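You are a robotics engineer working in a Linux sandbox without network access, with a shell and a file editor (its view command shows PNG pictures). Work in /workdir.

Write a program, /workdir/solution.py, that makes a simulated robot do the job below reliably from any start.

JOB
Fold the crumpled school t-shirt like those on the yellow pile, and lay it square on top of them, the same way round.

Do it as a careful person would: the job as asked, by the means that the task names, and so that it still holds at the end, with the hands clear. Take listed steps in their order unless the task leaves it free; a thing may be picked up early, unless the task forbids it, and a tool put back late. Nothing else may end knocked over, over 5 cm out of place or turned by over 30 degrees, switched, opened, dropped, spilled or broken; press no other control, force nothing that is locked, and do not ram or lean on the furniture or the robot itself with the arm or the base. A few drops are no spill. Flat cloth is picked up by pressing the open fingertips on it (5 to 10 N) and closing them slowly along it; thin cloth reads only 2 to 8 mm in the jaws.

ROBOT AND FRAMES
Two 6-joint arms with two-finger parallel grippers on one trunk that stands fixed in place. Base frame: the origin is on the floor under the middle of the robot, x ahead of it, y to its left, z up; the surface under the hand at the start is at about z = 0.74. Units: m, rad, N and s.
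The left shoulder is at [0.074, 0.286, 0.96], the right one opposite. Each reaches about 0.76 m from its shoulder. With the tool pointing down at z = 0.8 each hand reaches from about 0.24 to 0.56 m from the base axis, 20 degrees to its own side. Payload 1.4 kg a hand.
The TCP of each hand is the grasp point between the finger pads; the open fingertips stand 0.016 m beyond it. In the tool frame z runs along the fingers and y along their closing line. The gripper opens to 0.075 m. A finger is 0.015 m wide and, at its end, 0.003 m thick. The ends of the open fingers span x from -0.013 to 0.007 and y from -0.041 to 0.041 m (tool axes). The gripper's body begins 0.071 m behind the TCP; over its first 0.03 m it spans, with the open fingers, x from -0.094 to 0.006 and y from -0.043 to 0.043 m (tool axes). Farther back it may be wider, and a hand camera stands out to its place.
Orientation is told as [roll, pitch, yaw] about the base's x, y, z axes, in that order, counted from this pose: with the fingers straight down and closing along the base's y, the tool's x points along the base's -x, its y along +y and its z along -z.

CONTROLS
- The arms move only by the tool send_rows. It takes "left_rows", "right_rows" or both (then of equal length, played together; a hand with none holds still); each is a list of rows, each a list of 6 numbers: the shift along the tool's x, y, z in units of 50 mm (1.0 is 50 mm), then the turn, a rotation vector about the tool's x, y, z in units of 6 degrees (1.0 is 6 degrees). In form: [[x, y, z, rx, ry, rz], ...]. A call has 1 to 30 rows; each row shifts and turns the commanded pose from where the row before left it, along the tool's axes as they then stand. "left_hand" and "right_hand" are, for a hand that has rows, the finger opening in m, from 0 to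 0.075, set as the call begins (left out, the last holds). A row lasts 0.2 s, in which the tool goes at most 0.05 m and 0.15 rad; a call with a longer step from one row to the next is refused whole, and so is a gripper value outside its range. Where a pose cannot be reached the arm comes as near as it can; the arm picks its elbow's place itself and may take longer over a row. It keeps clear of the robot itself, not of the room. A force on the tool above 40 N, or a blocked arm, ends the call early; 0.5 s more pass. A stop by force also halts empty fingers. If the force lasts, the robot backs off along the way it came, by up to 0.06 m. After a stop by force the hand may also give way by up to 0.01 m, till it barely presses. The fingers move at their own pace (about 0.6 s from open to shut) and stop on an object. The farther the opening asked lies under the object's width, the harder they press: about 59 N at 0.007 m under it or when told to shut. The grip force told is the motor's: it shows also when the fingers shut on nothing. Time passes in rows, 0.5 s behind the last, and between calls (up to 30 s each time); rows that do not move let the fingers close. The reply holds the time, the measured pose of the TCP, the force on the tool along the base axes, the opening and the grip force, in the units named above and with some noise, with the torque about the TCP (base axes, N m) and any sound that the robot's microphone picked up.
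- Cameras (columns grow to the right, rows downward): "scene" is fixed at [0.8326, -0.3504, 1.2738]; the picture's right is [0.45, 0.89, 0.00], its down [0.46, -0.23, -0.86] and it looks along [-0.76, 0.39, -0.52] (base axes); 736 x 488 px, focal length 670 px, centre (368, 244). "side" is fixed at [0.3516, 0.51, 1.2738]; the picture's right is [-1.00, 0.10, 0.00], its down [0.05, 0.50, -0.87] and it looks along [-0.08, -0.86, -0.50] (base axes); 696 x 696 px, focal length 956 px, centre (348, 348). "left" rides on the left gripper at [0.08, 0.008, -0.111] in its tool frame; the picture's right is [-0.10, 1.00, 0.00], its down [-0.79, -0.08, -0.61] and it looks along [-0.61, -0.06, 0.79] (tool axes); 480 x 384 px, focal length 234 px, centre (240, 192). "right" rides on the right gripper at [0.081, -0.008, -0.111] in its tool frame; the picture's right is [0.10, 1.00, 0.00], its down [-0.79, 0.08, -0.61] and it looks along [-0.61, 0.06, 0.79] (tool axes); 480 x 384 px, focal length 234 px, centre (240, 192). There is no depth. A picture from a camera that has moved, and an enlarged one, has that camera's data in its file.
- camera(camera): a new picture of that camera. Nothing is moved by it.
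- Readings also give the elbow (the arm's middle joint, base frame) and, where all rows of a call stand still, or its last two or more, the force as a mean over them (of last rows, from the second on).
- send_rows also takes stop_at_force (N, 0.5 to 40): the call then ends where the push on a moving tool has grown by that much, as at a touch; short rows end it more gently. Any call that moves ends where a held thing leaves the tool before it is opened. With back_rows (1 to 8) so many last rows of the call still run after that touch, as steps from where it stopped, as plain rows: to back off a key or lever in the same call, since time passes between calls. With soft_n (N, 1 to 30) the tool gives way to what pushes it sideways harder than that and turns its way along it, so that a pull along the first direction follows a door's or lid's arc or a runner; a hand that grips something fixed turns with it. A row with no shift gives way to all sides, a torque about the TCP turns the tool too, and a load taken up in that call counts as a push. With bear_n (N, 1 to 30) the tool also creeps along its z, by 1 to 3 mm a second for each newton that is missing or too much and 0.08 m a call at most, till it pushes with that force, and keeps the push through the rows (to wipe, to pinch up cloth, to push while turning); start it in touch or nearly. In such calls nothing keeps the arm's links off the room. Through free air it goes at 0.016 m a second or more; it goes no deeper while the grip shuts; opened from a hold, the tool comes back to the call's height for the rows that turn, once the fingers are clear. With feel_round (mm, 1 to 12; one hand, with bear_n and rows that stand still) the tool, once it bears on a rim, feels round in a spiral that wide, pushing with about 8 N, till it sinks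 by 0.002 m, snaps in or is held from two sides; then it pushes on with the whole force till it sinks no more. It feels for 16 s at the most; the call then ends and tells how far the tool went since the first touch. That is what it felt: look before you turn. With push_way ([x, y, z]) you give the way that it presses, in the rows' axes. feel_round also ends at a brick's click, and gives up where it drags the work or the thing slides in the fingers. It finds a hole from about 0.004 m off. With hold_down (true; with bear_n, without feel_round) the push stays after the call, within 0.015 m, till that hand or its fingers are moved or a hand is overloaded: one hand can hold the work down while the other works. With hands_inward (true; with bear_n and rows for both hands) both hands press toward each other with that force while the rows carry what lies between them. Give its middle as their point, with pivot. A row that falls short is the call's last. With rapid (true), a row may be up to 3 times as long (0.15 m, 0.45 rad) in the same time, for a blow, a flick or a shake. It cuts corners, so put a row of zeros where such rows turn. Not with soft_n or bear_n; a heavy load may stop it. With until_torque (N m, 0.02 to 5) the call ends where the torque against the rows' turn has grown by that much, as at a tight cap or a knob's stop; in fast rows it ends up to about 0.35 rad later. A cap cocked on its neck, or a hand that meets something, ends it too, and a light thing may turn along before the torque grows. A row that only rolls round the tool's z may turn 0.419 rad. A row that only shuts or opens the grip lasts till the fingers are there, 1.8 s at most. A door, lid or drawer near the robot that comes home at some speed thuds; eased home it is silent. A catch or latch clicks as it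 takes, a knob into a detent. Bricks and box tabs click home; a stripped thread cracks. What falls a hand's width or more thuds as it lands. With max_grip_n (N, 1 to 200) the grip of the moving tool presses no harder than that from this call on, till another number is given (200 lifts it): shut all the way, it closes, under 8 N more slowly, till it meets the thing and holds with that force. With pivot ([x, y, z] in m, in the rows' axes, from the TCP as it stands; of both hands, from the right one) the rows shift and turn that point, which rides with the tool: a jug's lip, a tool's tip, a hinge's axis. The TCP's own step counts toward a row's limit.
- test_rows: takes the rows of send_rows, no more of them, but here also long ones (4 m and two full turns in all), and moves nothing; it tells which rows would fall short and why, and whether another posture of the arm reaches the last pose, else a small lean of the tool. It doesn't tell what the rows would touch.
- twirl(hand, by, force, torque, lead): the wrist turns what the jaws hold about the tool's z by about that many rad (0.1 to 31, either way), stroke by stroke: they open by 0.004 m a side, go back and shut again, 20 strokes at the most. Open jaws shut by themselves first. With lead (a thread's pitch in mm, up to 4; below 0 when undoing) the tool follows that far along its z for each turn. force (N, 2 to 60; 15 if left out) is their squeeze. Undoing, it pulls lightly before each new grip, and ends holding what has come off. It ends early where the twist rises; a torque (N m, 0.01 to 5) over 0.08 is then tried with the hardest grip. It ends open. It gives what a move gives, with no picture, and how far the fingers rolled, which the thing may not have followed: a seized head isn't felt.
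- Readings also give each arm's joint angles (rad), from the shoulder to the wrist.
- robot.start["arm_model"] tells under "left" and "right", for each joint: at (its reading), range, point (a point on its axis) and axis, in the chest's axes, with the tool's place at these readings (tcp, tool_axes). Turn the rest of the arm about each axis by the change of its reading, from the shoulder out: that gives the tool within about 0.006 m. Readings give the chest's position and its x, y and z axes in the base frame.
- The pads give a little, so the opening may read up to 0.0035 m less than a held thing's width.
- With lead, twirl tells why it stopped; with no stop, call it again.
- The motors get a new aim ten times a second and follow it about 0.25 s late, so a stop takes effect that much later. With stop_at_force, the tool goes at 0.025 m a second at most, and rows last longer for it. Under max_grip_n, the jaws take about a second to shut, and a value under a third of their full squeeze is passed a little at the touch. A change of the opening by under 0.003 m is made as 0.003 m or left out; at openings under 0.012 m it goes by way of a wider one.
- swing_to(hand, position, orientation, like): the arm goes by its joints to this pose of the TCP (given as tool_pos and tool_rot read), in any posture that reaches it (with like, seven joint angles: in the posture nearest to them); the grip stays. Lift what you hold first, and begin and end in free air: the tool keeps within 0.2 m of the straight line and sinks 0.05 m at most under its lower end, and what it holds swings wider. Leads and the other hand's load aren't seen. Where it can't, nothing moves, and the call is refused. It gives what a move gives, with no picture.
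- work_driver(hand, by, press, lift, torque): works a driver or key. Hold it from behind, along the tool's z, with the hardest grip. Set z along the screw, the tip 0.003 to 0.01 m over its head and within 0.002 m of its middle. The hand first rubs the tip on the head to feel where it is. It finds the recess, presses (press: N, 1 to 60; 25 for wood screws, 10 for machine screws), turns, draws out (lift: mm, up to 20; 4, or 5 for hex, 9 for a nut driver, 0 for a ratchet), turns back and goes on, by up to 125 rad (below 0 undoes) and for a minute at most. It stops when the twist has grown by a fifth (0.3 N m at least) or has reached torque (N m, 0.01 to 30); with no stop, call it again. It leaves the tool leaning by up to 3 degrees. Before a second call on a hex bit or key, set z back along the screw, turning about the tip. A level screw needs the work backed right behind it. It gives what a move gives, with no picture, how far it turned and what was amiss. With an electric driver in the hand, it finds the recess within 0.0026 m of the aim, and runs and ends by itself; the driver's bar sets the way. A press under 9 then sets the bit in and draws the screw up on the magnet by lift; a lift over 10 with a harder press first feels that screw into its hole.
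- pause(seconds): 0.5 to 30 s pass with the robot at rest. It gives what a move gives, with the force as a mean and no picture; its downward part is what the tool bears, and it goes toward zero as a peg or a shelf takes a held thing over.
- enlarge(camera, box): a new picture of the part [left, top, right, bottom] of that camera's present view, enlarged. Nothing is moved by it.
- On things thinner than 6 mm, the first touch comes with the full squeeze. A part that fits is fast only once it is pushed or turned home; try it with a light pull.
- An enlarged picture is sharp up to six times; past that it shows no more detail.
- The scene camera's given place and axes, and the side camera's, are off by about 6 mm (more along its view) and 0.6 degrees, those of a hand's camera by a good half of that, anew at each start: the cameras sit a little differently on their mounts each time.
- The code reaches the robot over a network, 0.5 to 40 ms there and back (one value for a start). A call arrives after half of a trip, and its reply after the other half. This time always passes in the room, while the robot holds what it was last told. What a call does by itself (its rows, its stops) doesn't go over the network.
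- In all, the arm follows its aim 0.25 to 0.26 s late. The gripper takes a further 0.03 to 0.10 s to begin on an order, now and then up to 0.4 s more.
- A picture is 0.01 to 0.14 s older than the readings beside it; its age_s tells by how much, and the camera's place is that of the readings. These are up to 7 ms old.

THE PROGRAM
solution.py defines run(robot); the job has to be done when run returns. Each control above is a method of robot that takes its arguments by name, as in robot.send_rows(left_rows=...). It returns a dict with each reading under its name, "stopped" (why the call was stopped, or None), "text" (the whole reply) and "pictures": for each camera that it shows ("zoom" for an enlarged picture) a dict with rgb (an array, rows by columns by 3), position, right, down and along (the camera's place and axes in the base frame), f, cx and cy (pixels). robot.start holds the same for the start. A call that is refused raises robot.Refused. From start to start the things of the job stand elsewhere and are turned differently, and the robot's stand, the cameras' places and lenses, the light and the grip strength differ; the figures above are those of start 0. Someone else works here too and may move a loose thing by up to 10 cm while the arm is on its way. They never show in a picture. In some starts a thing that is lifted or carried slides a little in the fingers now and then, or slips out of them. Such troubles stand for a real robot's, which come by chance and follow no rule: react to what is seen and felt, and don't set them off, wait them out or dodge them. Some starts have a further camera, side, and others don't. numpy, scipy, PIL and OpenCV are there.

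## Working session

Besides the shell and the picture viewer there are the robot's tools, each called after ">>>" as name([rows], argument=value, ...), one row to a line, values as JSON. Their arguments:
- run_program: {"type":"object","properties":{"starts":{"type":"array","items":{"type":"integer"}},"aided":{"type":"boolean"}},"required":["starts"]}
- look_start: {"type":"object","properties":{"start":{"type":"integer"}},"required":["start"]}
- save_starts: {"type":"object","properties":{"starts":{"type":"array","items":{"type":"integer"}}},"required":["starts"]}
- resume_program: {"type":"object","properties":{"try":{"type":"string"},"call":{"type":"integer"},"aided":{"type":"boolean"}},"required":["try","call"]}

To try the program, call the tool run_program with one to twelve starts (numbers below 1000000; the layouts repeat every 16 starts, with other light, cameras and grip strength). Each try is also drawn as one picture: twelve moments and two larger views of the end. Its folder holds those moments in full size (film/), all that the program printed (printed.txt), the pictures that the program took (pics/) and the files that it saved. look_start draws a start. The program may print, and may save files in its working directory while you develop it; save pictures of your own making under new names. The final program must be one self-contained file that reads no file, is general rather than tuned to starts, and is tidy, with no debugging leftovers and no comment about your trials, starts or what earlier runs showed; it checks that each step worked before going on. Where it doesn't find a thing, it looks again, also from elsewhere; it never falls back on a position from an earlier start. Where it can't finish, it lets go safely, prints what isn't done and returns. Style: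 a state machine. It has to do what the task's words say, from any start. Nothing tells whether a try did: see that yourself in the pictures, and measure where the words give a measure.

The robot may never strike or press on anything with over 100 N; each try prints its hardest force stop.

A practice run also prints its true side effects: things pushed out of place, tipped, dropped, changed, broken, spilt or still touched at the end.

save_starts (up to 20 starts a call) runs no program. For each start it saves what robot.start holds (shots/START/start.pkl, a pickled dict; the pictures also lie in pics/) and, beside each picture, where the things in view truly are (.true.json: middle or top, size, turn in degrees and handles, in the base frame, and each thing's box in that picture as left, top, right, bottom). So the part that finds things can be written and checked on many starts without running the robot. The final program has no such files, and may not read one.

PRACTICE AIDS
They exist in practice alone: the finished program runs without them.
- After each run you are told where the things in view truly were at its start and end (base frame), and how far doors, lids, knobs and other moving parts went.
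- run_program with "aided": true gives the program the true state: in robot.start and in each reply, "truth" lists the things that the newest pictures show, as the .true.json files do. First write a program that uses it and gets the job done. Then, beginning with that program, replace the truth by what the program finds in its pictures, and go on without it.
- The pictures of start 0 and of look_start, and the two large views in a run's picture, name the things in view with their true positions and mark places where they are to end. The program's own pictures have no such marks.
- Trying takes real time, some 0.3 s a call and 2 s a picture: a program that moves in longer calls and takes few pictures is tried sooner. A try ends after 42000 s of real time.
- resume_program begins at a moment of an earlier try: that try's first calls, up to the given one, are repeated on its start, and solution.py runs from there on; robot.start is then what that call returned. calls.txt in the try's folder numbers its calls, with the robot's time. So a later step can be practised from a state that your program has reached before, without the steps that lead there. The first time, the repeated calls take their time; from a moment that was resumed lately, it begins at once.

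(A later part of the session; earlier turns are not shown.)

View /workdir/runs/003_start4/film.png

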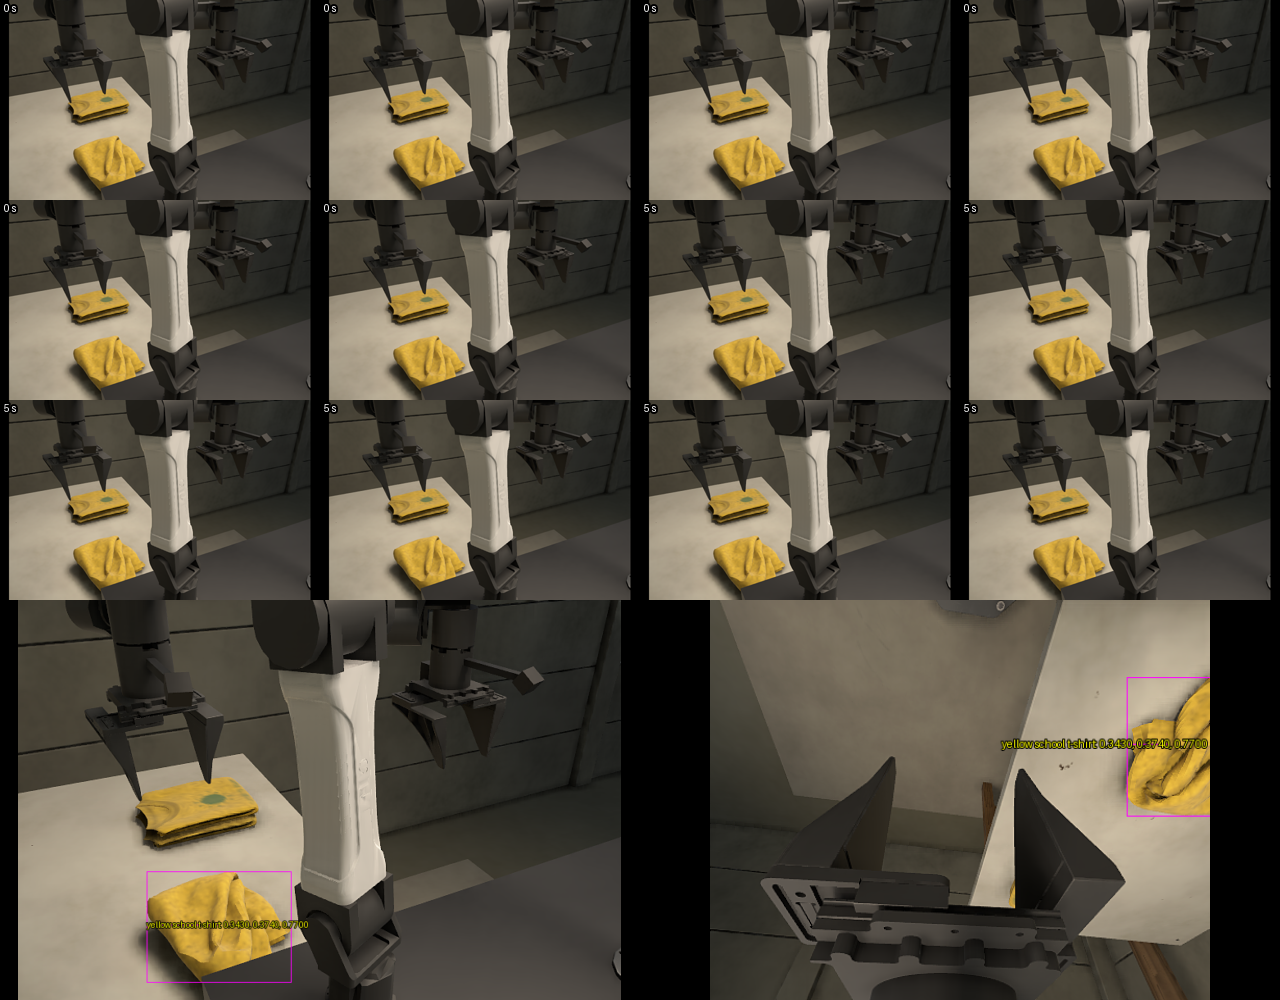

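```bash
cd /workdir; cat > dev/util.py <<'E'
import json, pickle, numpy as np, cv2
from PIL import Image
def loadpic(path):
    d=json.load(open(path[:-4]+'.json'))
    d={k:(np.array(v) if isinstance(v,list) else v) for k,v in d.items()}
    d['rgb']=np.array(Image.open(path).convert('RGB'))
    return d
def project(p,P):
    d=np.asarray(P,float)-p['position']
    z=d@p['along']
    return np.stack([p['cx']+p['f']*(d@p['right'])/z,p['cy']+p['f']*(d@p['down'])/z],-1),z
def backproject(p,uv,z):
    uv=np.asarray(uv,float)
    r=p['along']+(uv[...,:1]-p['cx'])/p['f']*p['right']+(uv[...,1:]-p['cy'])/p['f']*p['down']
    t=(z-p['position'][2])/r[...,2:]
    return p['position']+t*r
def ortho(p,z=0.74,x=(-0.3,1.1),y=(-1.0,1.0),res=0.004):
    xs=np.arange(x[1],x[0],-res); ys=np.arange(y[1],y[0],-res)
    X,Y=np.meshgrid(xs,ys,indexing='ij')
    uv,d=project(p,np.stack([X,Y,np.full_like(X,z)],-1))
    uv[d<=0.01]=-10
    return cv2.remap(p['rgb'],uv[...,0].astype('f4'),uv[...,1].astype('f4'),cv2.INTER_LINEAR)
def grid(im,x,y,res,step=0.1):
    im=np.ascontiguousarray(im)
    for v in np.arange(np.ceil(x[0]/step)*step,x[1],step):
        for w in np.arange(np.ceil(y[0]/step)*step,y[1],step):
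            c=(int(round((y[1]-w)/res)),int(round((x[1]-v)/res)))
            cv2.circle(im,c,1,(255,0,0),-1)
    for v in np.arange(np.ceil(x[0]/step)*step,x[1],step): cv2.putText(im,'%.1f'%v,(0,int((x[1]-v)/res)+4),0,0.35,(255,0,255))
    for w in np.arange(np.ceil(y[0]/step)*step,y[1],step*2): cv2.putText(im,'%.1f'%w,(int((y[1]-w)/res)-10,10),0,0.35,(255,0,255))
    return im
def tile(ims,cols,h=None):
    if h: ims=[cv2.resize(i,(int(i.shape[1]*h/i.shape[0]),h),interpolation=cv2.INTER_AREA) for i in ims]
    H=max(i.shape[0] for i in ims); W=max(i.shape[1] for i in ims)
    rows=(len(ims)+cols-1)//cols
    out=np.zeros((rows*H,cols*W,3),np.uint8)
    for k,i in enumerate(ims):
        if i.ndim==2: i=np.dstack([i]*3)
        out[k//cols*H:k//cols*H+i.shape[0],k%cols*W:k%cols*W+i.shape[1]]=i
    return out
def save(im,path='/tmp/v.png'): Image.fromarray(im).save(path)
E
cat > /tmp/a.py <<'E'
import sys; sys.path.insert(0,'/workdir/dev')
from util import *
ims=[]
x=(-0.4,1.2);y=(-0.6,1.0)
for s in (4,12,13,14):
    st=pickle.load(open(f'shots/{s}/start.pkl','rb'))
    for c in ('scene','side','left','right'):
        ims.append(grid(ortho(st['pictures'][c],0.74,x,y),x,y,0.004))
save(tile(ims,4))
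E
python3 /tmp/a.py
```

```text
(no output)
```

View /tmp/v.png

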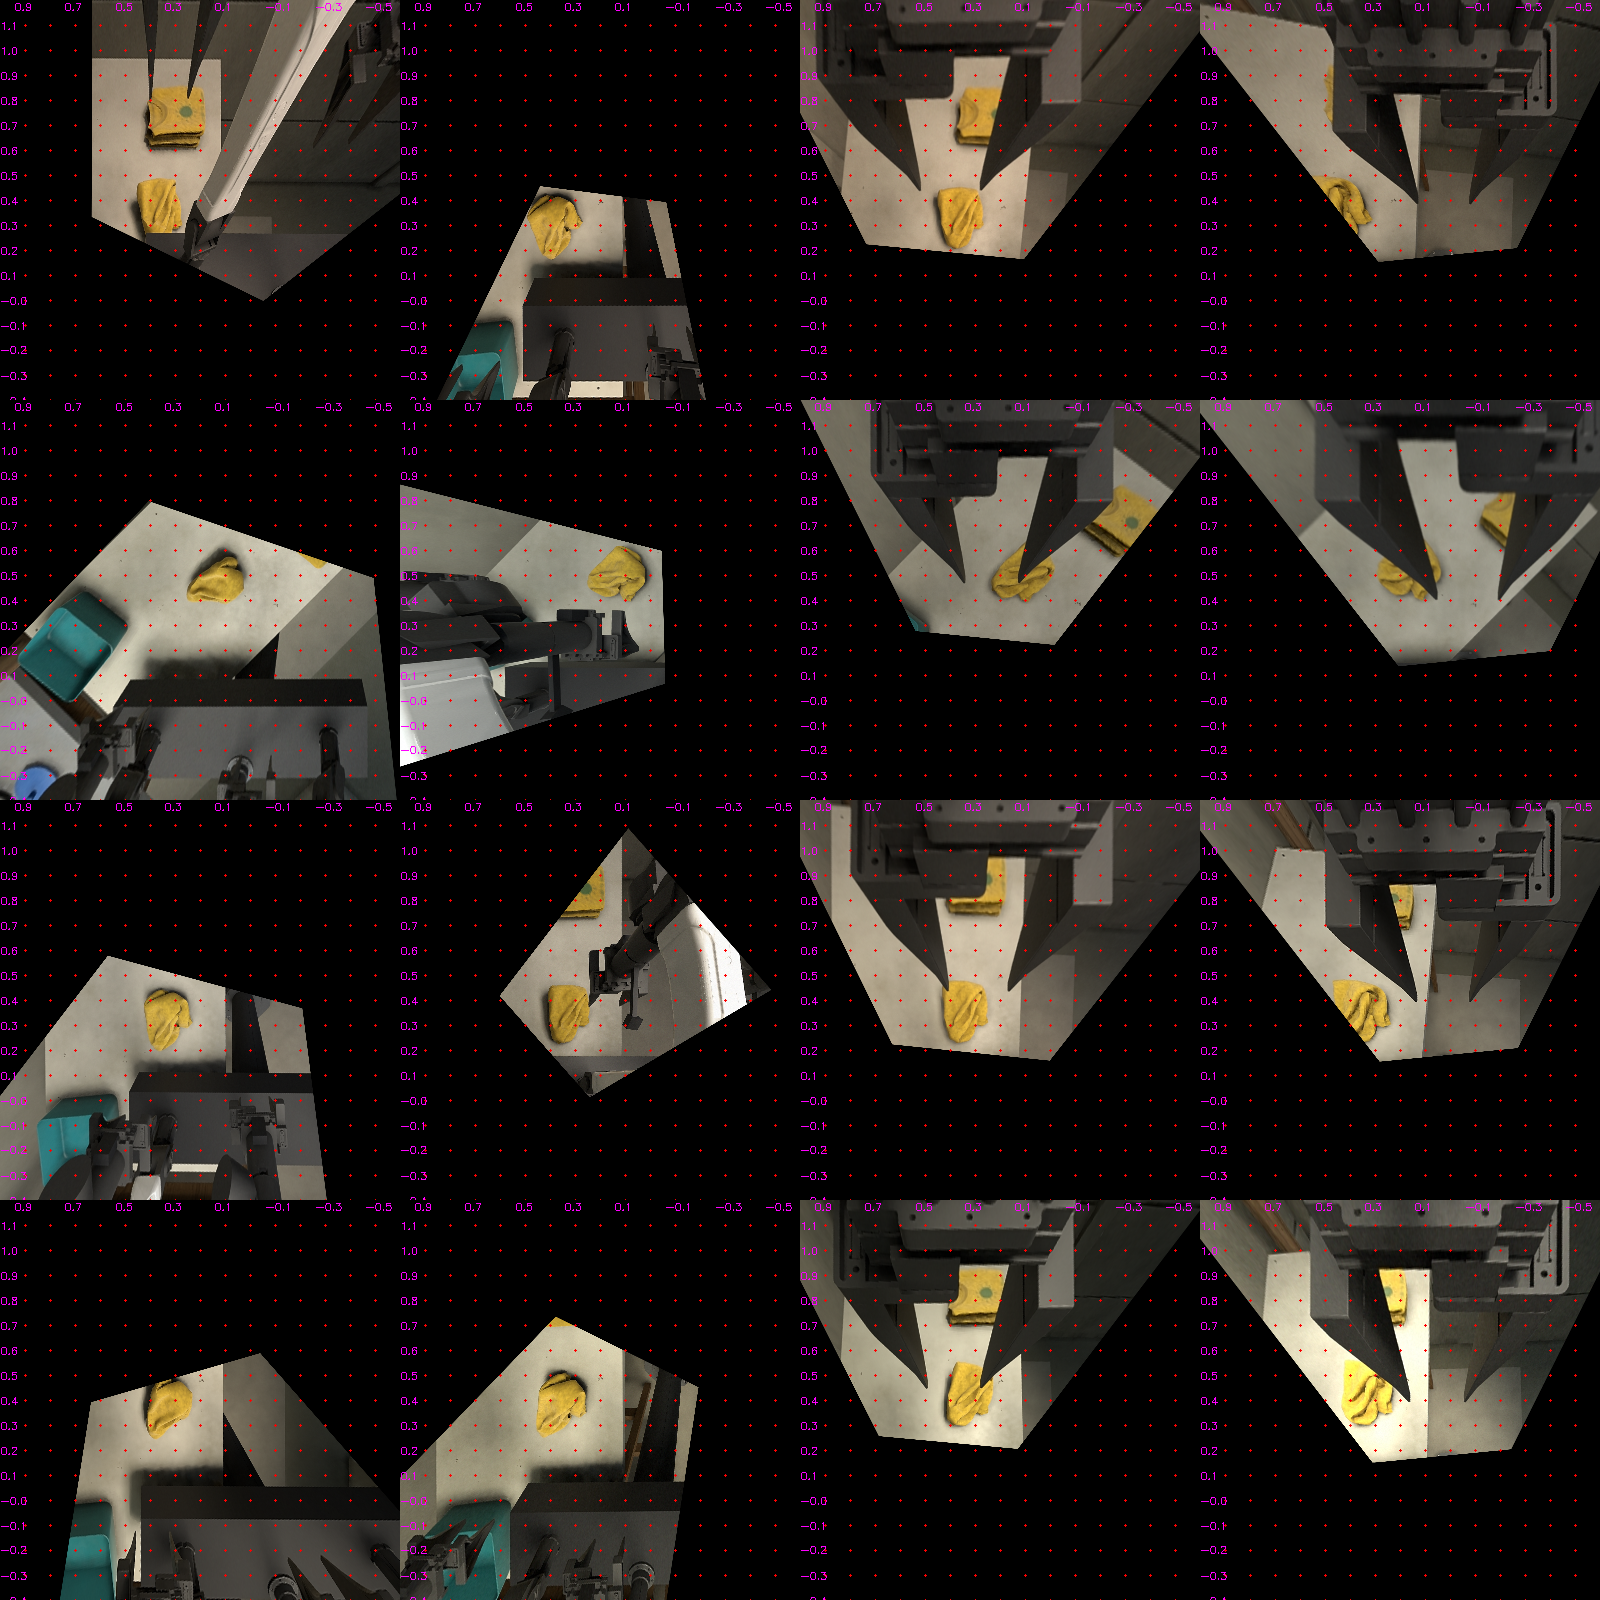

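```bash
cd /workdir; cat > dev/kin.py <<'E'
import numpy as np
from scipy.spatial.transform import Rotation as Rot

SIDE = {'left': 1.0, 'right': -1.0}
DOWN = np.diag([-1.0, 1.0, -1.0])
UPPER, FORE, WRIST, HAND, OFFSET = 0.264, 0.2522, 0.0739, 0.1665, 0.0436
LIMITS = np.array([[-2.58, 2.58], [-1.5359, 2.0595], [0.30, 3.054], [-1.5359, 1.5359], [-1.5359, 1.5359], [-2.0595, 2.0595]])

def rpy(angles):
    return Rot.from_euler('xyz', angles).as_matrix() @ DOWN

def ik(hand, p, R):
    """joint angles (swing, shoulder, elbow, pitch, side, roll) and margin to the nearest limit"""
    w = p - HAND * R[:, 2] - OFFSET * R[:, 0] - np.array([0.06, 0.3 * SIDE[hand], 0.96])
    swing = np.arctan2(w[1], w[0])
    out = np.array([np.cos(swing), np.sin(swing), 0.0])
    across = np.array([-out[1], out[0], 0.0])
    z = R[:, 2]
    side = np.arcsin(np.clip(z @ across, -1, 1))
    pitch = np.arctan2(z @ out, z[2]) % (2 * np.pi)
    if pitch > 5.0: pitch -= 2*np.pi
    r = np.hypot(w[0], w[1]) - 0.02 - WRIST * np.sin(pitch)
    h = w[2] - WRIST * np.cos(pitch)
    d = np.hypot(r, h)
    c = (d * d - UPPER ** 2 - FORE ** 2) / (2 * UPPER * FORE)
    bend = np.arccos(np.clip(c, -1, 1))
    shoulder = np.arctan2(r, h) - np.arctan2(FORE * np.sin(bend), UPPER + FORE * np.cos(bend))
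    elbow = bend + 0.240
    x0 = np.cos(pitch) * out - np.sin(pitch) * np.array([0, 0, 1.0])
    roll = np.arctan2(np.cross(x0, R[:, 0]) @ z, x0 @ R[:, 0])
    q = np.array([swing, shoulder, elbow, pitch - shoulder - elbow, side, roll])
    margin = min((q - LIMITS[:, 0]).min(), (LIMITS[:, 1] - q).min(), (UPPER + FORE - d) * 10)
    return q, margin
E
cat > /tmp/a.py <<'E'
import sys; sys.path.insert(0,'/workdir/dev')
from util import *
from kin import *
np.set_printoptions(precision=3,suppress=True)
for s in (0,1,4):
    st=pickle.load(open(f'shots/{s}/start.pkl','rb'))
    for h in SIDE:
        print(h, ik(h,np.array(st[h+'_tool_pos']),rpy(st[h+'_tool_rot'])), st[h+'_joint angles'])
print(ik('right',np.array([0.2762, 0.0224, 0.9959]),rpy([0.031, -0.019, 0.002])),[0.888, 0.553, 0.0, 1.049, 1.503, 1.566, 0.887])
E
python3 /tmp/a.py
```

```text
left (array([-0.776,  0.309,  1.467,  1.362,  0.003, -0.773]), np.float64(0.1735504655488449)) [0.775, 0.311, 0.0, 1.466, 1.363, 1.573, 0.773]
right (array([0.257, 0.196, 1.609, 1.334, 0.002, 0.255]), np.float64(0.20169455114077572)) [0.257, 0.197, 0.0, 1.607, 1.333, 1.567, 0.255]
left (array([-0.89 ,  0.547,  1.126,  1.468, -0.003, -0.887]), np.float64(0.06806747813547953)) [0.888, 0.546, 0.0, 1.126, 1.466, 1.567, 0.887]
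right (array([-0.365,  0.152,  1.662,  1.332,  0.006, -0.361]), np.float64(0.20371048875849596)) [-0.365, 0.152, 0.0, 1.662, 1.332, 1.566, -0.361]
left (array([0.399, 0.094, 1.538, 1.51 , 0.   , 0.396]), np.float64(0.026217908534823975)) [-0.4, 0.096, 0.0, 1.536, 1.51, 1.571, -0.396]
right (array([0.89 , 0.547, 1.126, 1.465, 0.006, 0.888]), np.float64(0.07057234724168526)) [0.89, 0.548, 0.0, 1.124, 1.466, 1.566, 0.887]
(array([0.891, 0.553, 1.048, 1.504, 0.005, 0.889]), np.float64(0.031965969710987086)) [0.888, 0.553, 0.0, 1.049, 1.503, 1.566, 0.887]
```

```bash
cd /workdir; cat > dev/bot.py <<'E'
import numpy as np, pickle, time
from kin import *
np.set_printoptions(precision=3, suppress=True, linewidth=200)
def orient(heading=0.0, tilt=0.0, spin=0.0):
    return Rot.from_euler('ZY', [heading, -tilt], degrees=True).as_matrix() @ Rot.from_euler('z', spin, degrees=True).as_matrix() @ DOWN
def radial(hand,p):
    return np.degrees(np.arctan2(p[1]-0.3*SIDE[hand],p[0]-0.06))
class Bot:
    def __init__(s, robot, verbose=True):
        s.r = robot; s.last = robot.start; s.n=0; s.verbose=verbose
        s.cmd = {h: s.pose(h) for h in SIDE}
    def pose(s, h):
        return np.array(s.last[h + '_tool_pos']), rpy(s.last[h + '_tool_rot'])
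    def rows(s, h, poses):
        out = []; p, R = s.cmd[h]
        for q, Q in poses:
            out.append(list(R.T @ (q - p) / 0.05) + list(Rot.from_matrix(R.T @ Q).as_rotvec() / np.radians(6)))
            p, R = q, Q
        return out
    def play(s, paths, grip={}, **kw):
        n = len(next(iter(paths.values())))
        for a in range(0, n, 30):
            args = dict(kw)
            for h, path in paths.items():
                args[h + '_rows'] = s.rows(h, path[a:a + 30])
                if h in grip: args[h + '_hand'] = grip[h]
            r = s.r.send_rows(**args); s.last = r; s.n+=1
            notes=[(k,v) for k,v in r.items() if isinstance(v,str) and k not in('text',)]
            for h, path in paths.items():
                s.cmd[h] = path[a:a + 30][-1]
                want=s.cmd[h]
                if r['stopped'] or any(k.startswith(h+' hand out') for k in r): s.cmd[h] = s.pose(h)
                p,R=s.pose(h)
                if s.verbose: print(s.n,'t',r['time'],h,'p',p,'err',(p-want[0])*1000,np.degrees(Rot.from_matrix(R@want[1].T).as_rotvec()).round(1),'F',r[h+'_force'],'w',r[h+'_width'],r[h+'_finger_force'],notes or '')
            if r['stopped']: break
        return r
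    def move(s, goals, step=0.045, turn=0.14, grip={}, hold=0, **kw):
        n = 1
        goals={h:(np.array(p,float),s.cmd[h][1] if R is None else R) for h,(p,R) in goals.items()}
        for h, (p, R) in goals.items():
            p0, R0 = s.cmd[h]
            n = max(n, int(np.ceil(np.linalg.norm(p - p0) / step)), int(np.ceil(Rot.from_matrix(R0.T @ R).magnitude() / turn)))
        paths = {}
        for h, (p, R) in goals.items():
            p0, R0 = s.cmd[h]; v = Rot.from_matrix(R0.T @ R).as_rotvec()
            paths[h] = [(p0 + (p - p0) * k / n, R0 @ Rot.from_rotvec(v * k / n).as_matrix()) for k in range(1, n + 1)] + [(p, R)] * hold
            m=min(ik(h,*x)[1] for x in paths[h])
            if m<0: print('WARN margin',h,m,ik(h,p,R))
        return s.play(paths, grip, **kw)
    def grip(s, g, n=1, **kw):
        return s.play({h: [s.cmd[h]] * n for h in g}, g, **kw)
    def pic(s, *cams):
        out=[]
        for c in cams:
            r=s.r.camera(camera=c); s.n+=1; out.append(r['pictures'][c])
            s.truth=r.get('truth')
        return out
    def tell(s):
        for t in s.last.get('truth',[]):
            if 'neck' in t: print('   truth',t['centre'],t['own_corners'],t['neck'],t['lies_open'],t['top_z'])
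E
cat > solution.py <<'E'
import sys; sys.path.insert(0,'/workdir/dev')
from bot import *
def run(robot):
    b=Bot(robot)
    b.move({'left':([0.25,0.3,1.02],orient(0)),'right':([0.25,-0.3,1.02],orient(0))})
    b.pic('left','right','scene','side')
    b.move({'left':([0.25,0.3,1.02],orient(0)),'right':([0.25,-0.3,1.02],orient(0))})
    b.move({'left':([0.25,0.15,1.02],orient(-30)),'right':([0.25,-0.15,1.02],orient(30))})
    b.pic('left','right')
    b.move({'left':([0.3,0.35,1.0],orient(0)),'right':([0.44,0.0,0.88],orient(38,10))})
    b.pic('left','right','scene','side')
    b.move({'right':([0.44,0.0,0.785],orient(38,10))},step=0.025)
    b.pic('right','scene','side')
    b.grip({'right':0.0})
    b.pic('right','scene','side')
    b.move({'right':([0.44,-0.05,1.0],orient(33,20))})
    b.pic('right','scene','side')
    b.move({'right':([0.44,-0.05,1.3],orient(33,70))},hold=5)
    b.pic('right','scene','side')
    b.tell()
    b.move({'left':([0.25,0.38,1.0],orient(-20,20,-30))},hold=2)
    b.pic('left')
E
```

```text
(no output)
```

>>> run_program(starts=[0], aided=true)

```text
start 0: the program ran to its end; ended at 21 s after 32 calls; force stops 0; side effects: sh tee is still touched; picture: runs/004_start0/film.png
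truly, at the start (base frame, m): yellow school t-shirt middle [0.441, -0.003, 0.77], its own corners (two of the hem, then the upper outer ends) [[0.405, 0.003, 0.741], [0.405, 0.061, 0.742], [0.392, 0.022, 0.763], [0.475, 0.002, 0.741]], the middle of its top edge [0.464, 0.065, 0.743], 21% lying open; folded school t-shirt middle [0.355, -0.465, 0.771], turned -89.0 degrees; folded school t-shirt middle [0.365, -0.461, 0.75], turned -91.0 degrees
truly, at the end (base frame, m): yellow school t-shirt middle [0.46, -0.042, 1.214], its own corners (two of the hem, then the upper outer ends) [[0.458, -0.065, 1.026], [0.427, -0.02, 1.079], [0.454, -0.026, 1.224], [0.515, -0.022, 1.133]], the middle of its top edge [0.523, -0.028, 1.242], 11% lying open
1 t 1.8 left p [0.25  0.299 1.019] err [ 0.1 -1.4 -1.1] [ 0.4 -0.3 -0.1] F [2.6, -0.3, -0.1] w 0.0749 0.1 
1 t 1.8 right p [ 0.252 -0.3    1.019] err [ 1.6  0.4 -0.7] [-0.  -0.2 -0.1] F [1.6, 1.4, 1.5] w 0.0749 0.0 
6 t 2.7 left p [0.25  0.299 1.019] err [ 0.  -0.7 -1.3] [ 0.4 -0.2  0.1] F [1.2, -0.5, 0.1] w 0.0749 0.1 
6 t 2.7 right p [ 0.252 -0.3    1.019] err [ 1.6  0.3 -0.7] [-0.  -0.2 -0.1] F [0.7, 0.1, 0.7] w 0.0749 0.1 
7 t 4.1 left p [0.249 0.151 1.018] err [-1.1  1.  -1.5] [-0.2  0.1  0.1] F [-2.6, 2.8, -1.8] w 0.0749 0.2 
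7 t 4.1 right p [ 0.248 -0.151  1.018] err [-1.7 -1.  -1.7] [ 0.3  0.  -0.1] F [-2.2, -1.8, -2.0] w 0.0749 0.0 
10 t 6.2 left p [0.3   0.351 1.   ] err [-0.4  1.2 -0.2] [-0.   0.3  0.3] F [-2.2, -0.7, -0.8] w 0.0749 0.1 
10 t 6.2 right p [0.441 0.001 0.88 ] err [0.5 0.9 0. ] [ 0.2 -0.1 -0.3] F [3.7, 1.7, -0.1] w 0.0749 0.1 
15 t 7.7 right p [0.44  0.001 0.786] err [0.2 0.9 1.2] [ 0.1  0.  -0.3] F [-5.1, -4.3, 2.0] w 0.0749 0.1 
19 t 13.4 right p [0.44  0.    0.784] err [-0.1  0.2 -0.9] [ 0.1 -0.1 -0. ] F [2.2, 1.2, -0.6] w 0.0072 20.0 
23 t 15.1 right p [ 0.438 -0.051  1.   ] err [-1.7 -0.7 -0.4] [-0.1  0.1  0.3] F [-1.6, -0.3, -2.2] w 0.0072 19.2 
27 t 18.2 right p [ 0.438 -0.051  1.3  ] err [-1.9 -1.2 -0.2] [-0.2  0.5  0.3] F [-0.4, -0.7, -1.1] w 0.0072 19.5 
   truth [0.46, -0.042, 1.211] [[0.459, -0.065, 1.024], [0.428, -0.02, 1.077], [0.454, -0.027, 1.222], [0.516, -0.023, 1.131]] [0.523, -0.028, 1.24] 0.11 1.339
31 t 20.7 left p [0.251 0.379 1.   ] err [ 0.8 -0.7 -0.4] [0.  0.  0.3] F [1.1, 0.5, 0.3] w 0.0749 0.0
```

```bash
cd /workdir; cat > dev/show.py <<'E'
#!/usr/bin/env python3
import sys,glob,os; sys.path.insert(0,'/workdir/dev')
from util import *
run=glob.glob('/workdir/runs/'+sys.argv[1]+'*')[0]
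cols=int(sys.argv[2]); h=int(sys.argv[3])
pats=sys.argv[4:] or ['']
fs=[]
for p in pats: fs+=sorted(glob.glob(run+'/pics/*'+p+'*.png'))
ims=[]
for f in fs:
    im=np.array(Image.open(f).convert('RGB'))
    im=cv2.resize(im,(int(im.shape[1]*h/im.shape[0]),h),interpolation=cv2.INTER_AREA)
    cv2.putText(im,os.path.basename(f)[:-4],(3,14),0,0.5,(255,0,255),1); ims.append(im)
save(tile(ims,cols))
E
ls runs/004_start0/pics/*.png | xargs -n1 basename | tr '\n' ' '; python3 dev/show.py 004 4 300 002 003 008 009 011 012 016 018 020 024 026 028 029 030 032
```

```text
000_left.png 000_right.png 000_scene.png 000_side.png 002_left.png 003_right.png 004_scene.png 005_side.png 008_left.png 009_right.png 011_left.png 012_right.png 013_scene.png 014_side.png 016_right.png 017_scene.png 018_side.png 021_right.png 022_scene.png 023_side.png 025_right.png 026_scene.png 027_side.png 029_right.png 030_scene.png 031_side.png 033_left.png 
```

View /tmp/v.png

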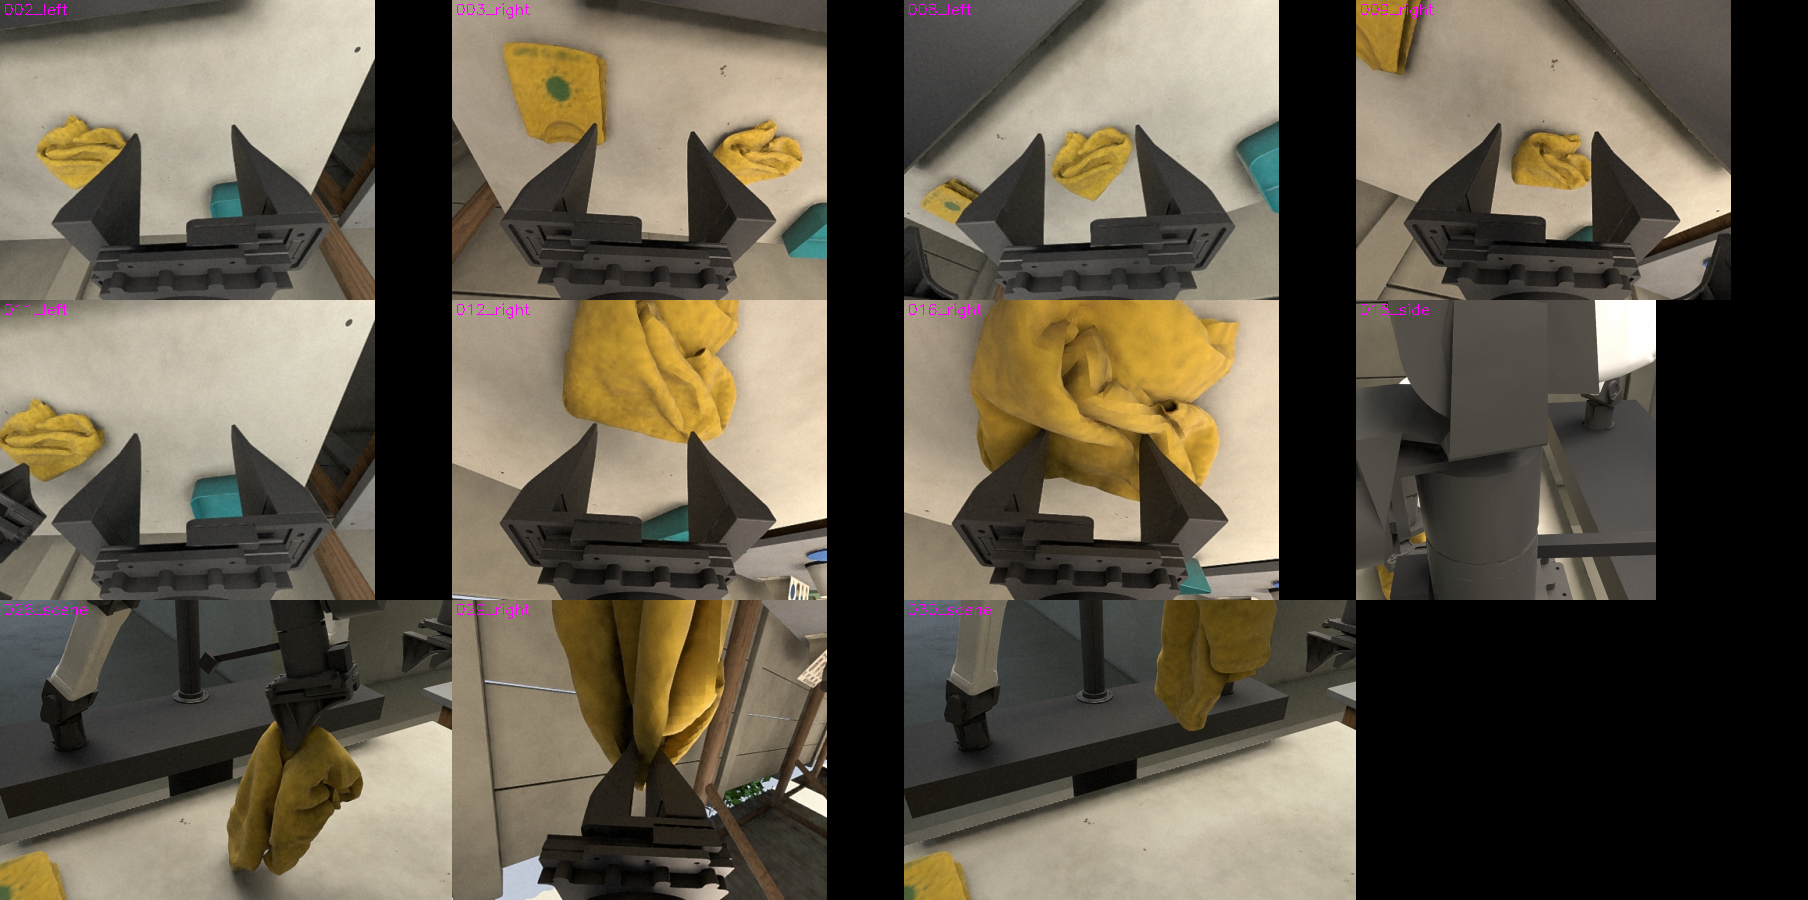

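```bash
cd /workdir; cat runs/004_start0/calls.txt | tr '\n' ';'; python3 dev/show.py 004 3 420 021 022 025 027 031 033
```

```text
1 1.8 s send_rows;2 1.8 s camera;3 1.9 s camera;4 1.9 s camera;5 1.9 s camera;6 2.7 s send_rows;7 4.1 s send_rows;8 4.1 s camera;9 4.1 s camera;10 6.2 s send_rows;11 6.2 s camera;12 6.3 s camera;13 6.3 s camera;14 6.4 s camera;15 7.7 s send_rows;16 7.8 s camera;17 7.8 s camera;18 7.8 s camera;19 13.4 s send_rows;20 13.4 s camera;21 13.5 s camera;22 13.5 s camera;23 15.1 s send_rows;24 15.1 s camera;25 15.2 s camera;26 15.2 s camera;27 18.2 s send_rows;28 18.2 s camera;29 18.3 s camera;30 18.3 s camera;31 20.7 s send_rows;32 20.7 s camera;
```

View /tmp/v.png

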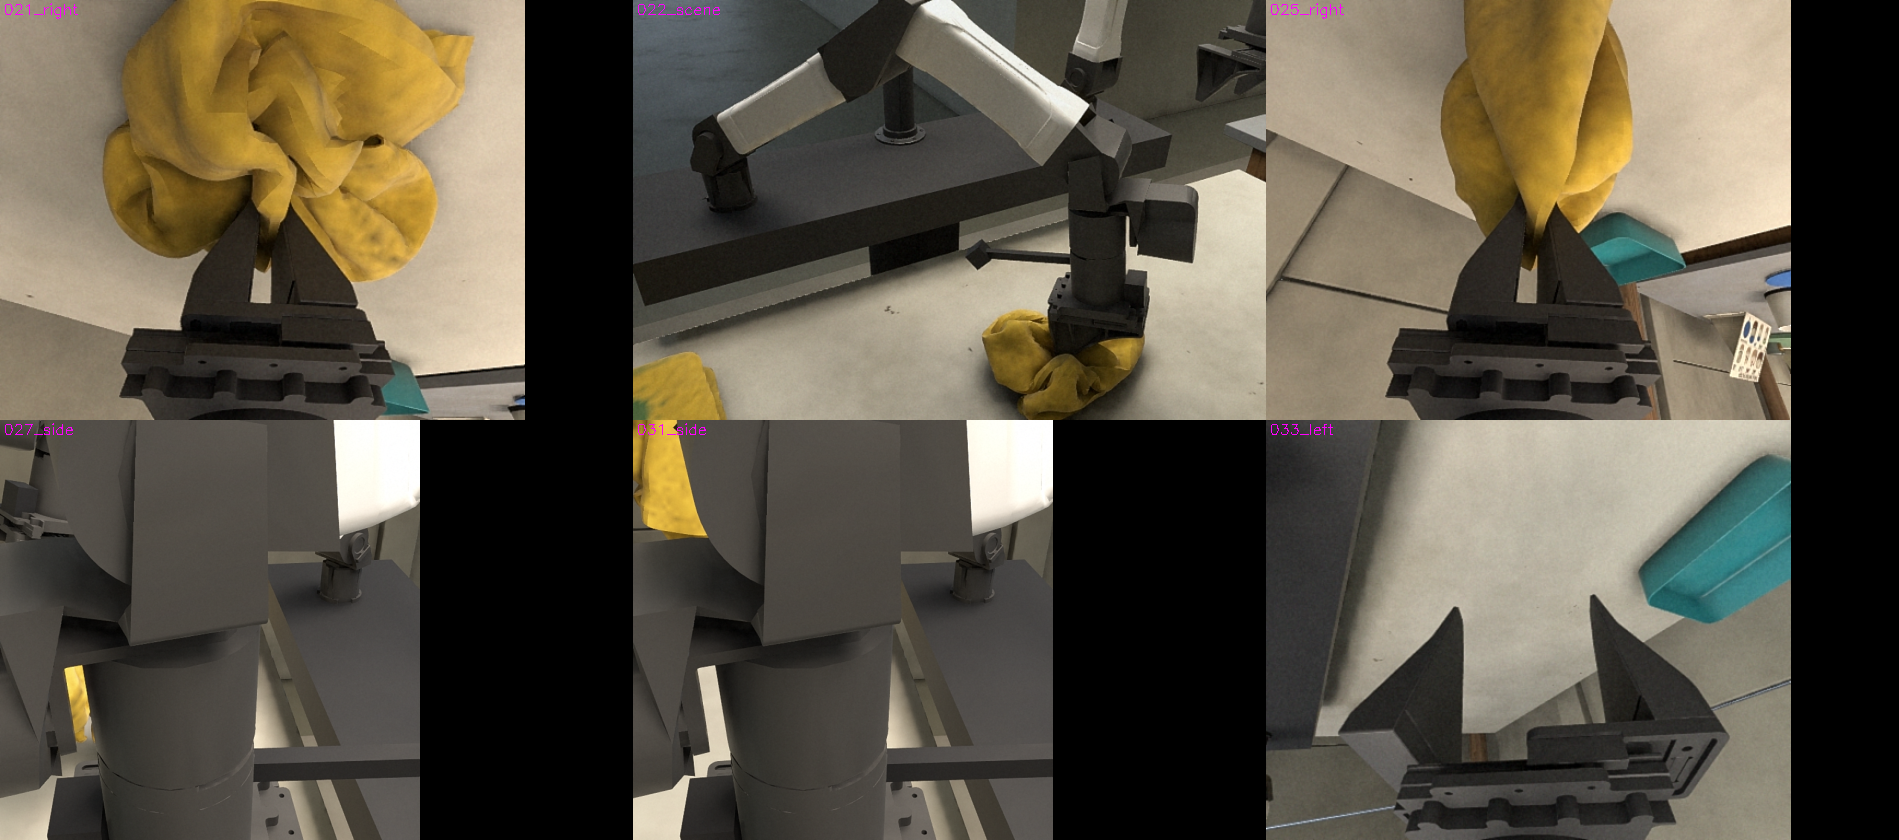

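```bash
cd /workdir; cat >> dev/bot.py <<'E'
    def shirt(s):
        for t in s.last.get('truth',[]):
            if 'neck' in t: return t
    def shake(s,h,amp=0.1,n=3,axis=(0,0,1)):
        p,R=s.cmd[h]; a=np.array(axis,float)*amp
        return s.play({h:[(p-a,R),(p-a,R),(p,R),(p,R)]*n},rapid=True)
    def pinch(s,h,xy,R,width=0.05,force=6,z0=0.80):
        s.move({h:([xy[0],xy[1],z0],R)},grip={h:width})
        s.move({h:([xy[0],xy[1],0.762],R)},step=0.02)
        s.play({h:[s.cmd[h]]*6},bear_n=force)
        s.play({h:[s.cmd[h]]*8},{h:0.0},bear_n=force)
        s.cmd[h]=(s.pose(h)[0],s.cmd[h][1])
E
cat > solution.py <<'E'
import sys; sys.path.insert(0,'/workdir/dev')
from bot import *
def run(robot):
    b=Bot(robot)
    b.move({'left':([0.25,0.36,0.95],orient(-50,25)),'right':([0.44,-0.05,1.2],orient(33,70))},hold=2)
    b.pic('left','scene'); b.tell()
    b.shake('right',0.12,3)
    b.pic('left','scene'); b.tell()
    b.shake('right',0.12,3,(0,1,0))
    b.pic('left','scene'); b.tell()
    b.move({'right':([0.42,0.1,1.04],orient(48,40))},hold=3)
    b.pic('left','scene'); b.tell()
    b.move({'right':([0.42,-0.2,0.80],orient(15,10))},step=0.03,hold=1)
    b.grip({'right':0.06})
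    b.move({'right':([0.35,-0.25,1.0],orient(25,0))})
    b.move({'left':([0.25,0.15,1.02],orient(-30))})
    b.pic('left','right','scene');b.move({'left':([0.25,0.15,1.02],orient(-30))}); b.tell()
E
```

```text
(no output)
```

>>> resume_program(try="004_start0", call=31, aided=true)

```text
start 0: the program ran to its end; ended at 39 s after 20 calls; force stops 0; side effects: none; picture: runs/005_start0/film.png
truly, at the start (base frame, m): yellow school t-shirt middle [0.441, -0.003, 0.77], its own corners (two of the hem, then the upper outer ends) [[0.405, 0.003, 0.741], [0.405, 0.061, 0.742], [0.392, 0.022, 0.763], [0.475, 0.002, 0.741]], the middle of its top edge [0.464, 0.065, 0.743], 21% lying open; folded school t-shirt middle [0.355, -0.465, 0.771], turned -89.0 degrees; folded school t-shirt middle [0.365, -0.461, 0.75], turned -91.0 degrees
truly, at the end (base frame, m): yellow school t-shirt middle [0.415, -0.134, 0.762], its own corners (two of the hem, then the upper outer ends) [[0.39, 0.006, 0.742], [0.327, -0.034, 0.762], [0.388, -0.147, 0.768], [0.422, -0.053, 0.762]], the middle of its top edge [0.456, -0.106, 0.76], 22% lying open; folded school t-shirt middle [0.355, -0.465, 0.771], turned -89.0 degrees; folded school t-shirt middle [0.365, -0.461, 0.75], turned -91.0 degrees
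1 t 22.2 left p [0.25  0.361 0.95 ] err [-0.4  0.9 -0.3] [0.3 0.1 0.1] F [-0.2, -1.2, 1.0] w 0.0749 0.1 
1 t 22.2 right p [ 0.44  -0.048  1.196] err [ 0.1  1.7 -3.5] [-0.4  0.5 -0. ] F [0.5, 0.6, 0.5] w 0.0072 18.7 
   truth [0.463, -0.04, 1.108] [[0.459, -0.064, 0.92], [0.429, -0.018, 0.974], [0.457, -0.024, 1.119], [0.518, -0.021, 1.027]] [0.526, -0.026, 1.136] 0.12 1.235
4 t 25.3 right p [ 0.444 -0.048  1.194] err [ 3.6  1.9 -5.7] [-0.3  0.3 -0.2] F [-0.6, 0.0, -1.2] w 0.0072 18.6 
   truth [0.459, -0.043, 1.104] [[0.435, -0.064, 0.913], [0.42, -0.027, 0.97], [0.457, -0.024, 1.115], [0.51, -0.04, 1.016]] [0.531, -0.032, 1.121] 0.12 1.233
7 t 28.3 right p [ 0.442 -0.045  1.2  ] err [ 2.3  4.8 -0.4] [-0.4  0.2  0. ] F [-1.3, -0.9, -2.2] w 0.0072 18.4 
   truth [0.439, -0.016, 1.112] [[0.342, 0.065, 0.962], [0.367, 0.055, 1.019], [0.437, -0.014, 1.126], [0.452, -0.004, 1.016]] [0.503, 0.009, 1.121] 0.16 1.238
10 t 30.5 right p [0.424 0.102 1.037] err [ 3.6  2.1 -2.8] [-0.2  0.1 -0.5] F [1.0, 1.4, 0.4] w 0.0072 19.1 
   truth [0.425, 0.098, 0.938] [[0.415, 0.022, 0.758], [0.356, 0.079, 0.819], [0.407, 0.103, 0.952], [0.434, 0.093, 0.836]] [0.464, 0.148, 0.929] 0.13 1.064
13 t 34.0 right p [ 0.425 -0.199  0.799] err [ 5.   1.3 -1.1] [ 0.3 -0.4 -0.2] F [1.6, -0.1, 0.3] w 0.0068 18.3 
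14 t 35.1 right p [ 0.424 -0.199  0.798] err [ 4.5  1.1 -1.7] [ 0.1 -0.3 -0.2] F [-1.0, -0.6, 0.6] w 0.06 0.2 
15 t 36.6 right p [ 0.352 -0.247  0.997] err [ 1.6  2.6 -3.4] [ 0.4 -0.2 -0.6] F [0.0, 0.4, -1.2] w 0.06 0.1 
16 t 38.2 left p [0.248 0.147 1.02 ] err [-2.1 -2.7  0.2] [-0.1  0.  -0.4] F [-2.5, 2.2, -2.7] w 0.0749 0.1 
20 t 39.1 left p [0.248 0.147 1.02 ] err [-1.5 -3.4  0.3] [-0.2 -0.1 -0.4] F [-0.6, 1.3, -0.5] w 0.0749 0.0 
   truth [0.415, -0.134, 0.762] [[0.39, 0.006, 0.742], [0.327, -0.034, 0.762], [0.388, -0.147, 0.768], [0.422, -0.053, 0.762]] [0.456, -0.106, 0.76] 0.22 0.809
```

```bash
cd /workdir; ls runs/005_start0/pics/*.png | xargs -n1 basename | tr '\n' ' '; cat runs/005_start0/calls.txt | tail -22 | tr '\n' ';';  python3 dev/show.py 005 4 300 03 04 05
```

```text
037_left.png 038_scene.png 040_left.png 041_scene.png 043_left.png 044_scene.png 046_left.png 047_scene.png 053_left.png 054_right.png 055_scene.png 30 18.3 s camera;31 20.7 s send_rows;32 22.2 s send_rows;33 22.3 s camera;34 22.3 s camera;35 25.3 s send_rows;36 25.3 s camera;37 25.3 s camera;38 28.3 s send_rows;39 28.3 s camera;40 28.4 s camera;41 30.5 s send_rows;42 30.6 s camera;43 30.6 s camera;44 34.0 s send_rows;45 35.1 s send_rows;46 36.6 s send_rows;47 38.2 s send_rows;48 38.2 s camera;49 38.3 s camera;50 38.3 s camera;51 39.1 s send_rows;
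```

View /tmp/v.png

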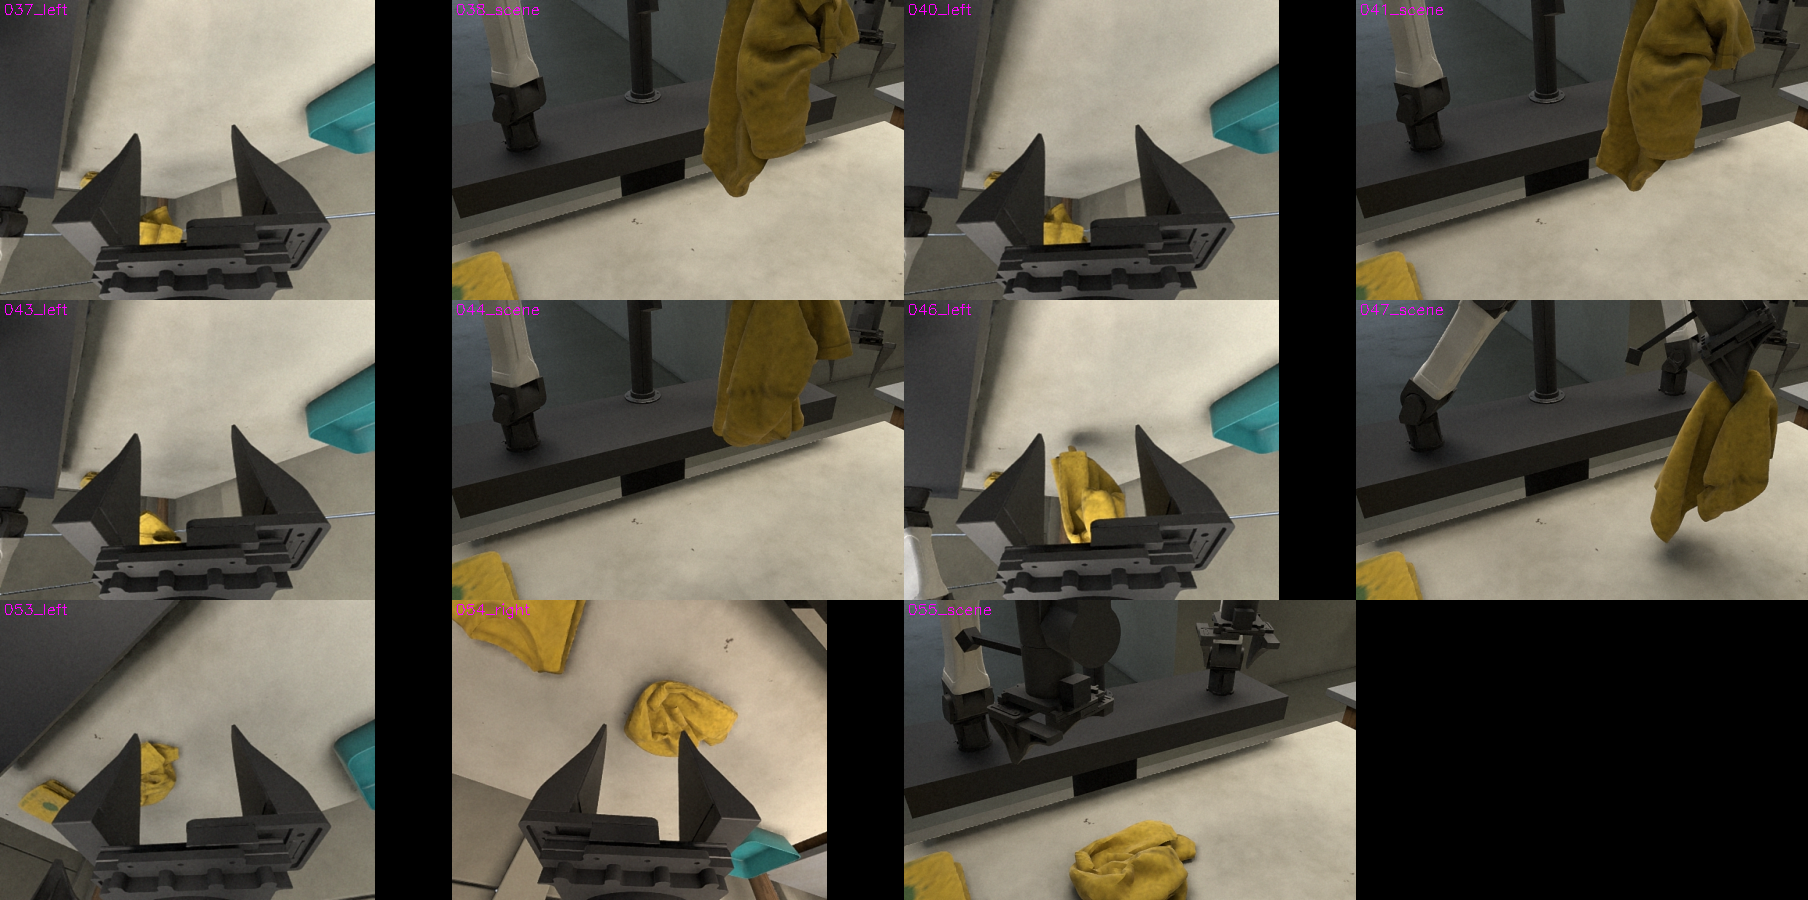

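```bash
cd /workdir; cat > solution.py <<'E'
import sys; sys.path.insert(0,'/workdir/dev')
from bot import *
def run(robot):
    b=Bot(robot)
    b.move({'right':([0.25,-0.40,1.0],orient(40,40))})
    xy=[0.385,-0.012]
    b.move({'left':([xy[0],xy[1],0.85],orient(-60,5))})
    b.pic('left')
    b.pinch('left',xy,orient(-60,5),0.04)
    b.pic('left','scene'); b.tell()
    b.move({'left':([0.40,-0.05,1.0],orient(-45,20))})
    b.pic('left','scene'); b.tell()
    b.move({'left':([0.42,0.0,1.35],orient(-40,80))},hold=4)
    b.pic('right','scene'); b.shake('left',0.12,3); b.pic('right'); b.move({'left':b.cmd['left']},hold=5); b.tell()
    b.pic('right','scene')
E
```

```text
(no output)
```

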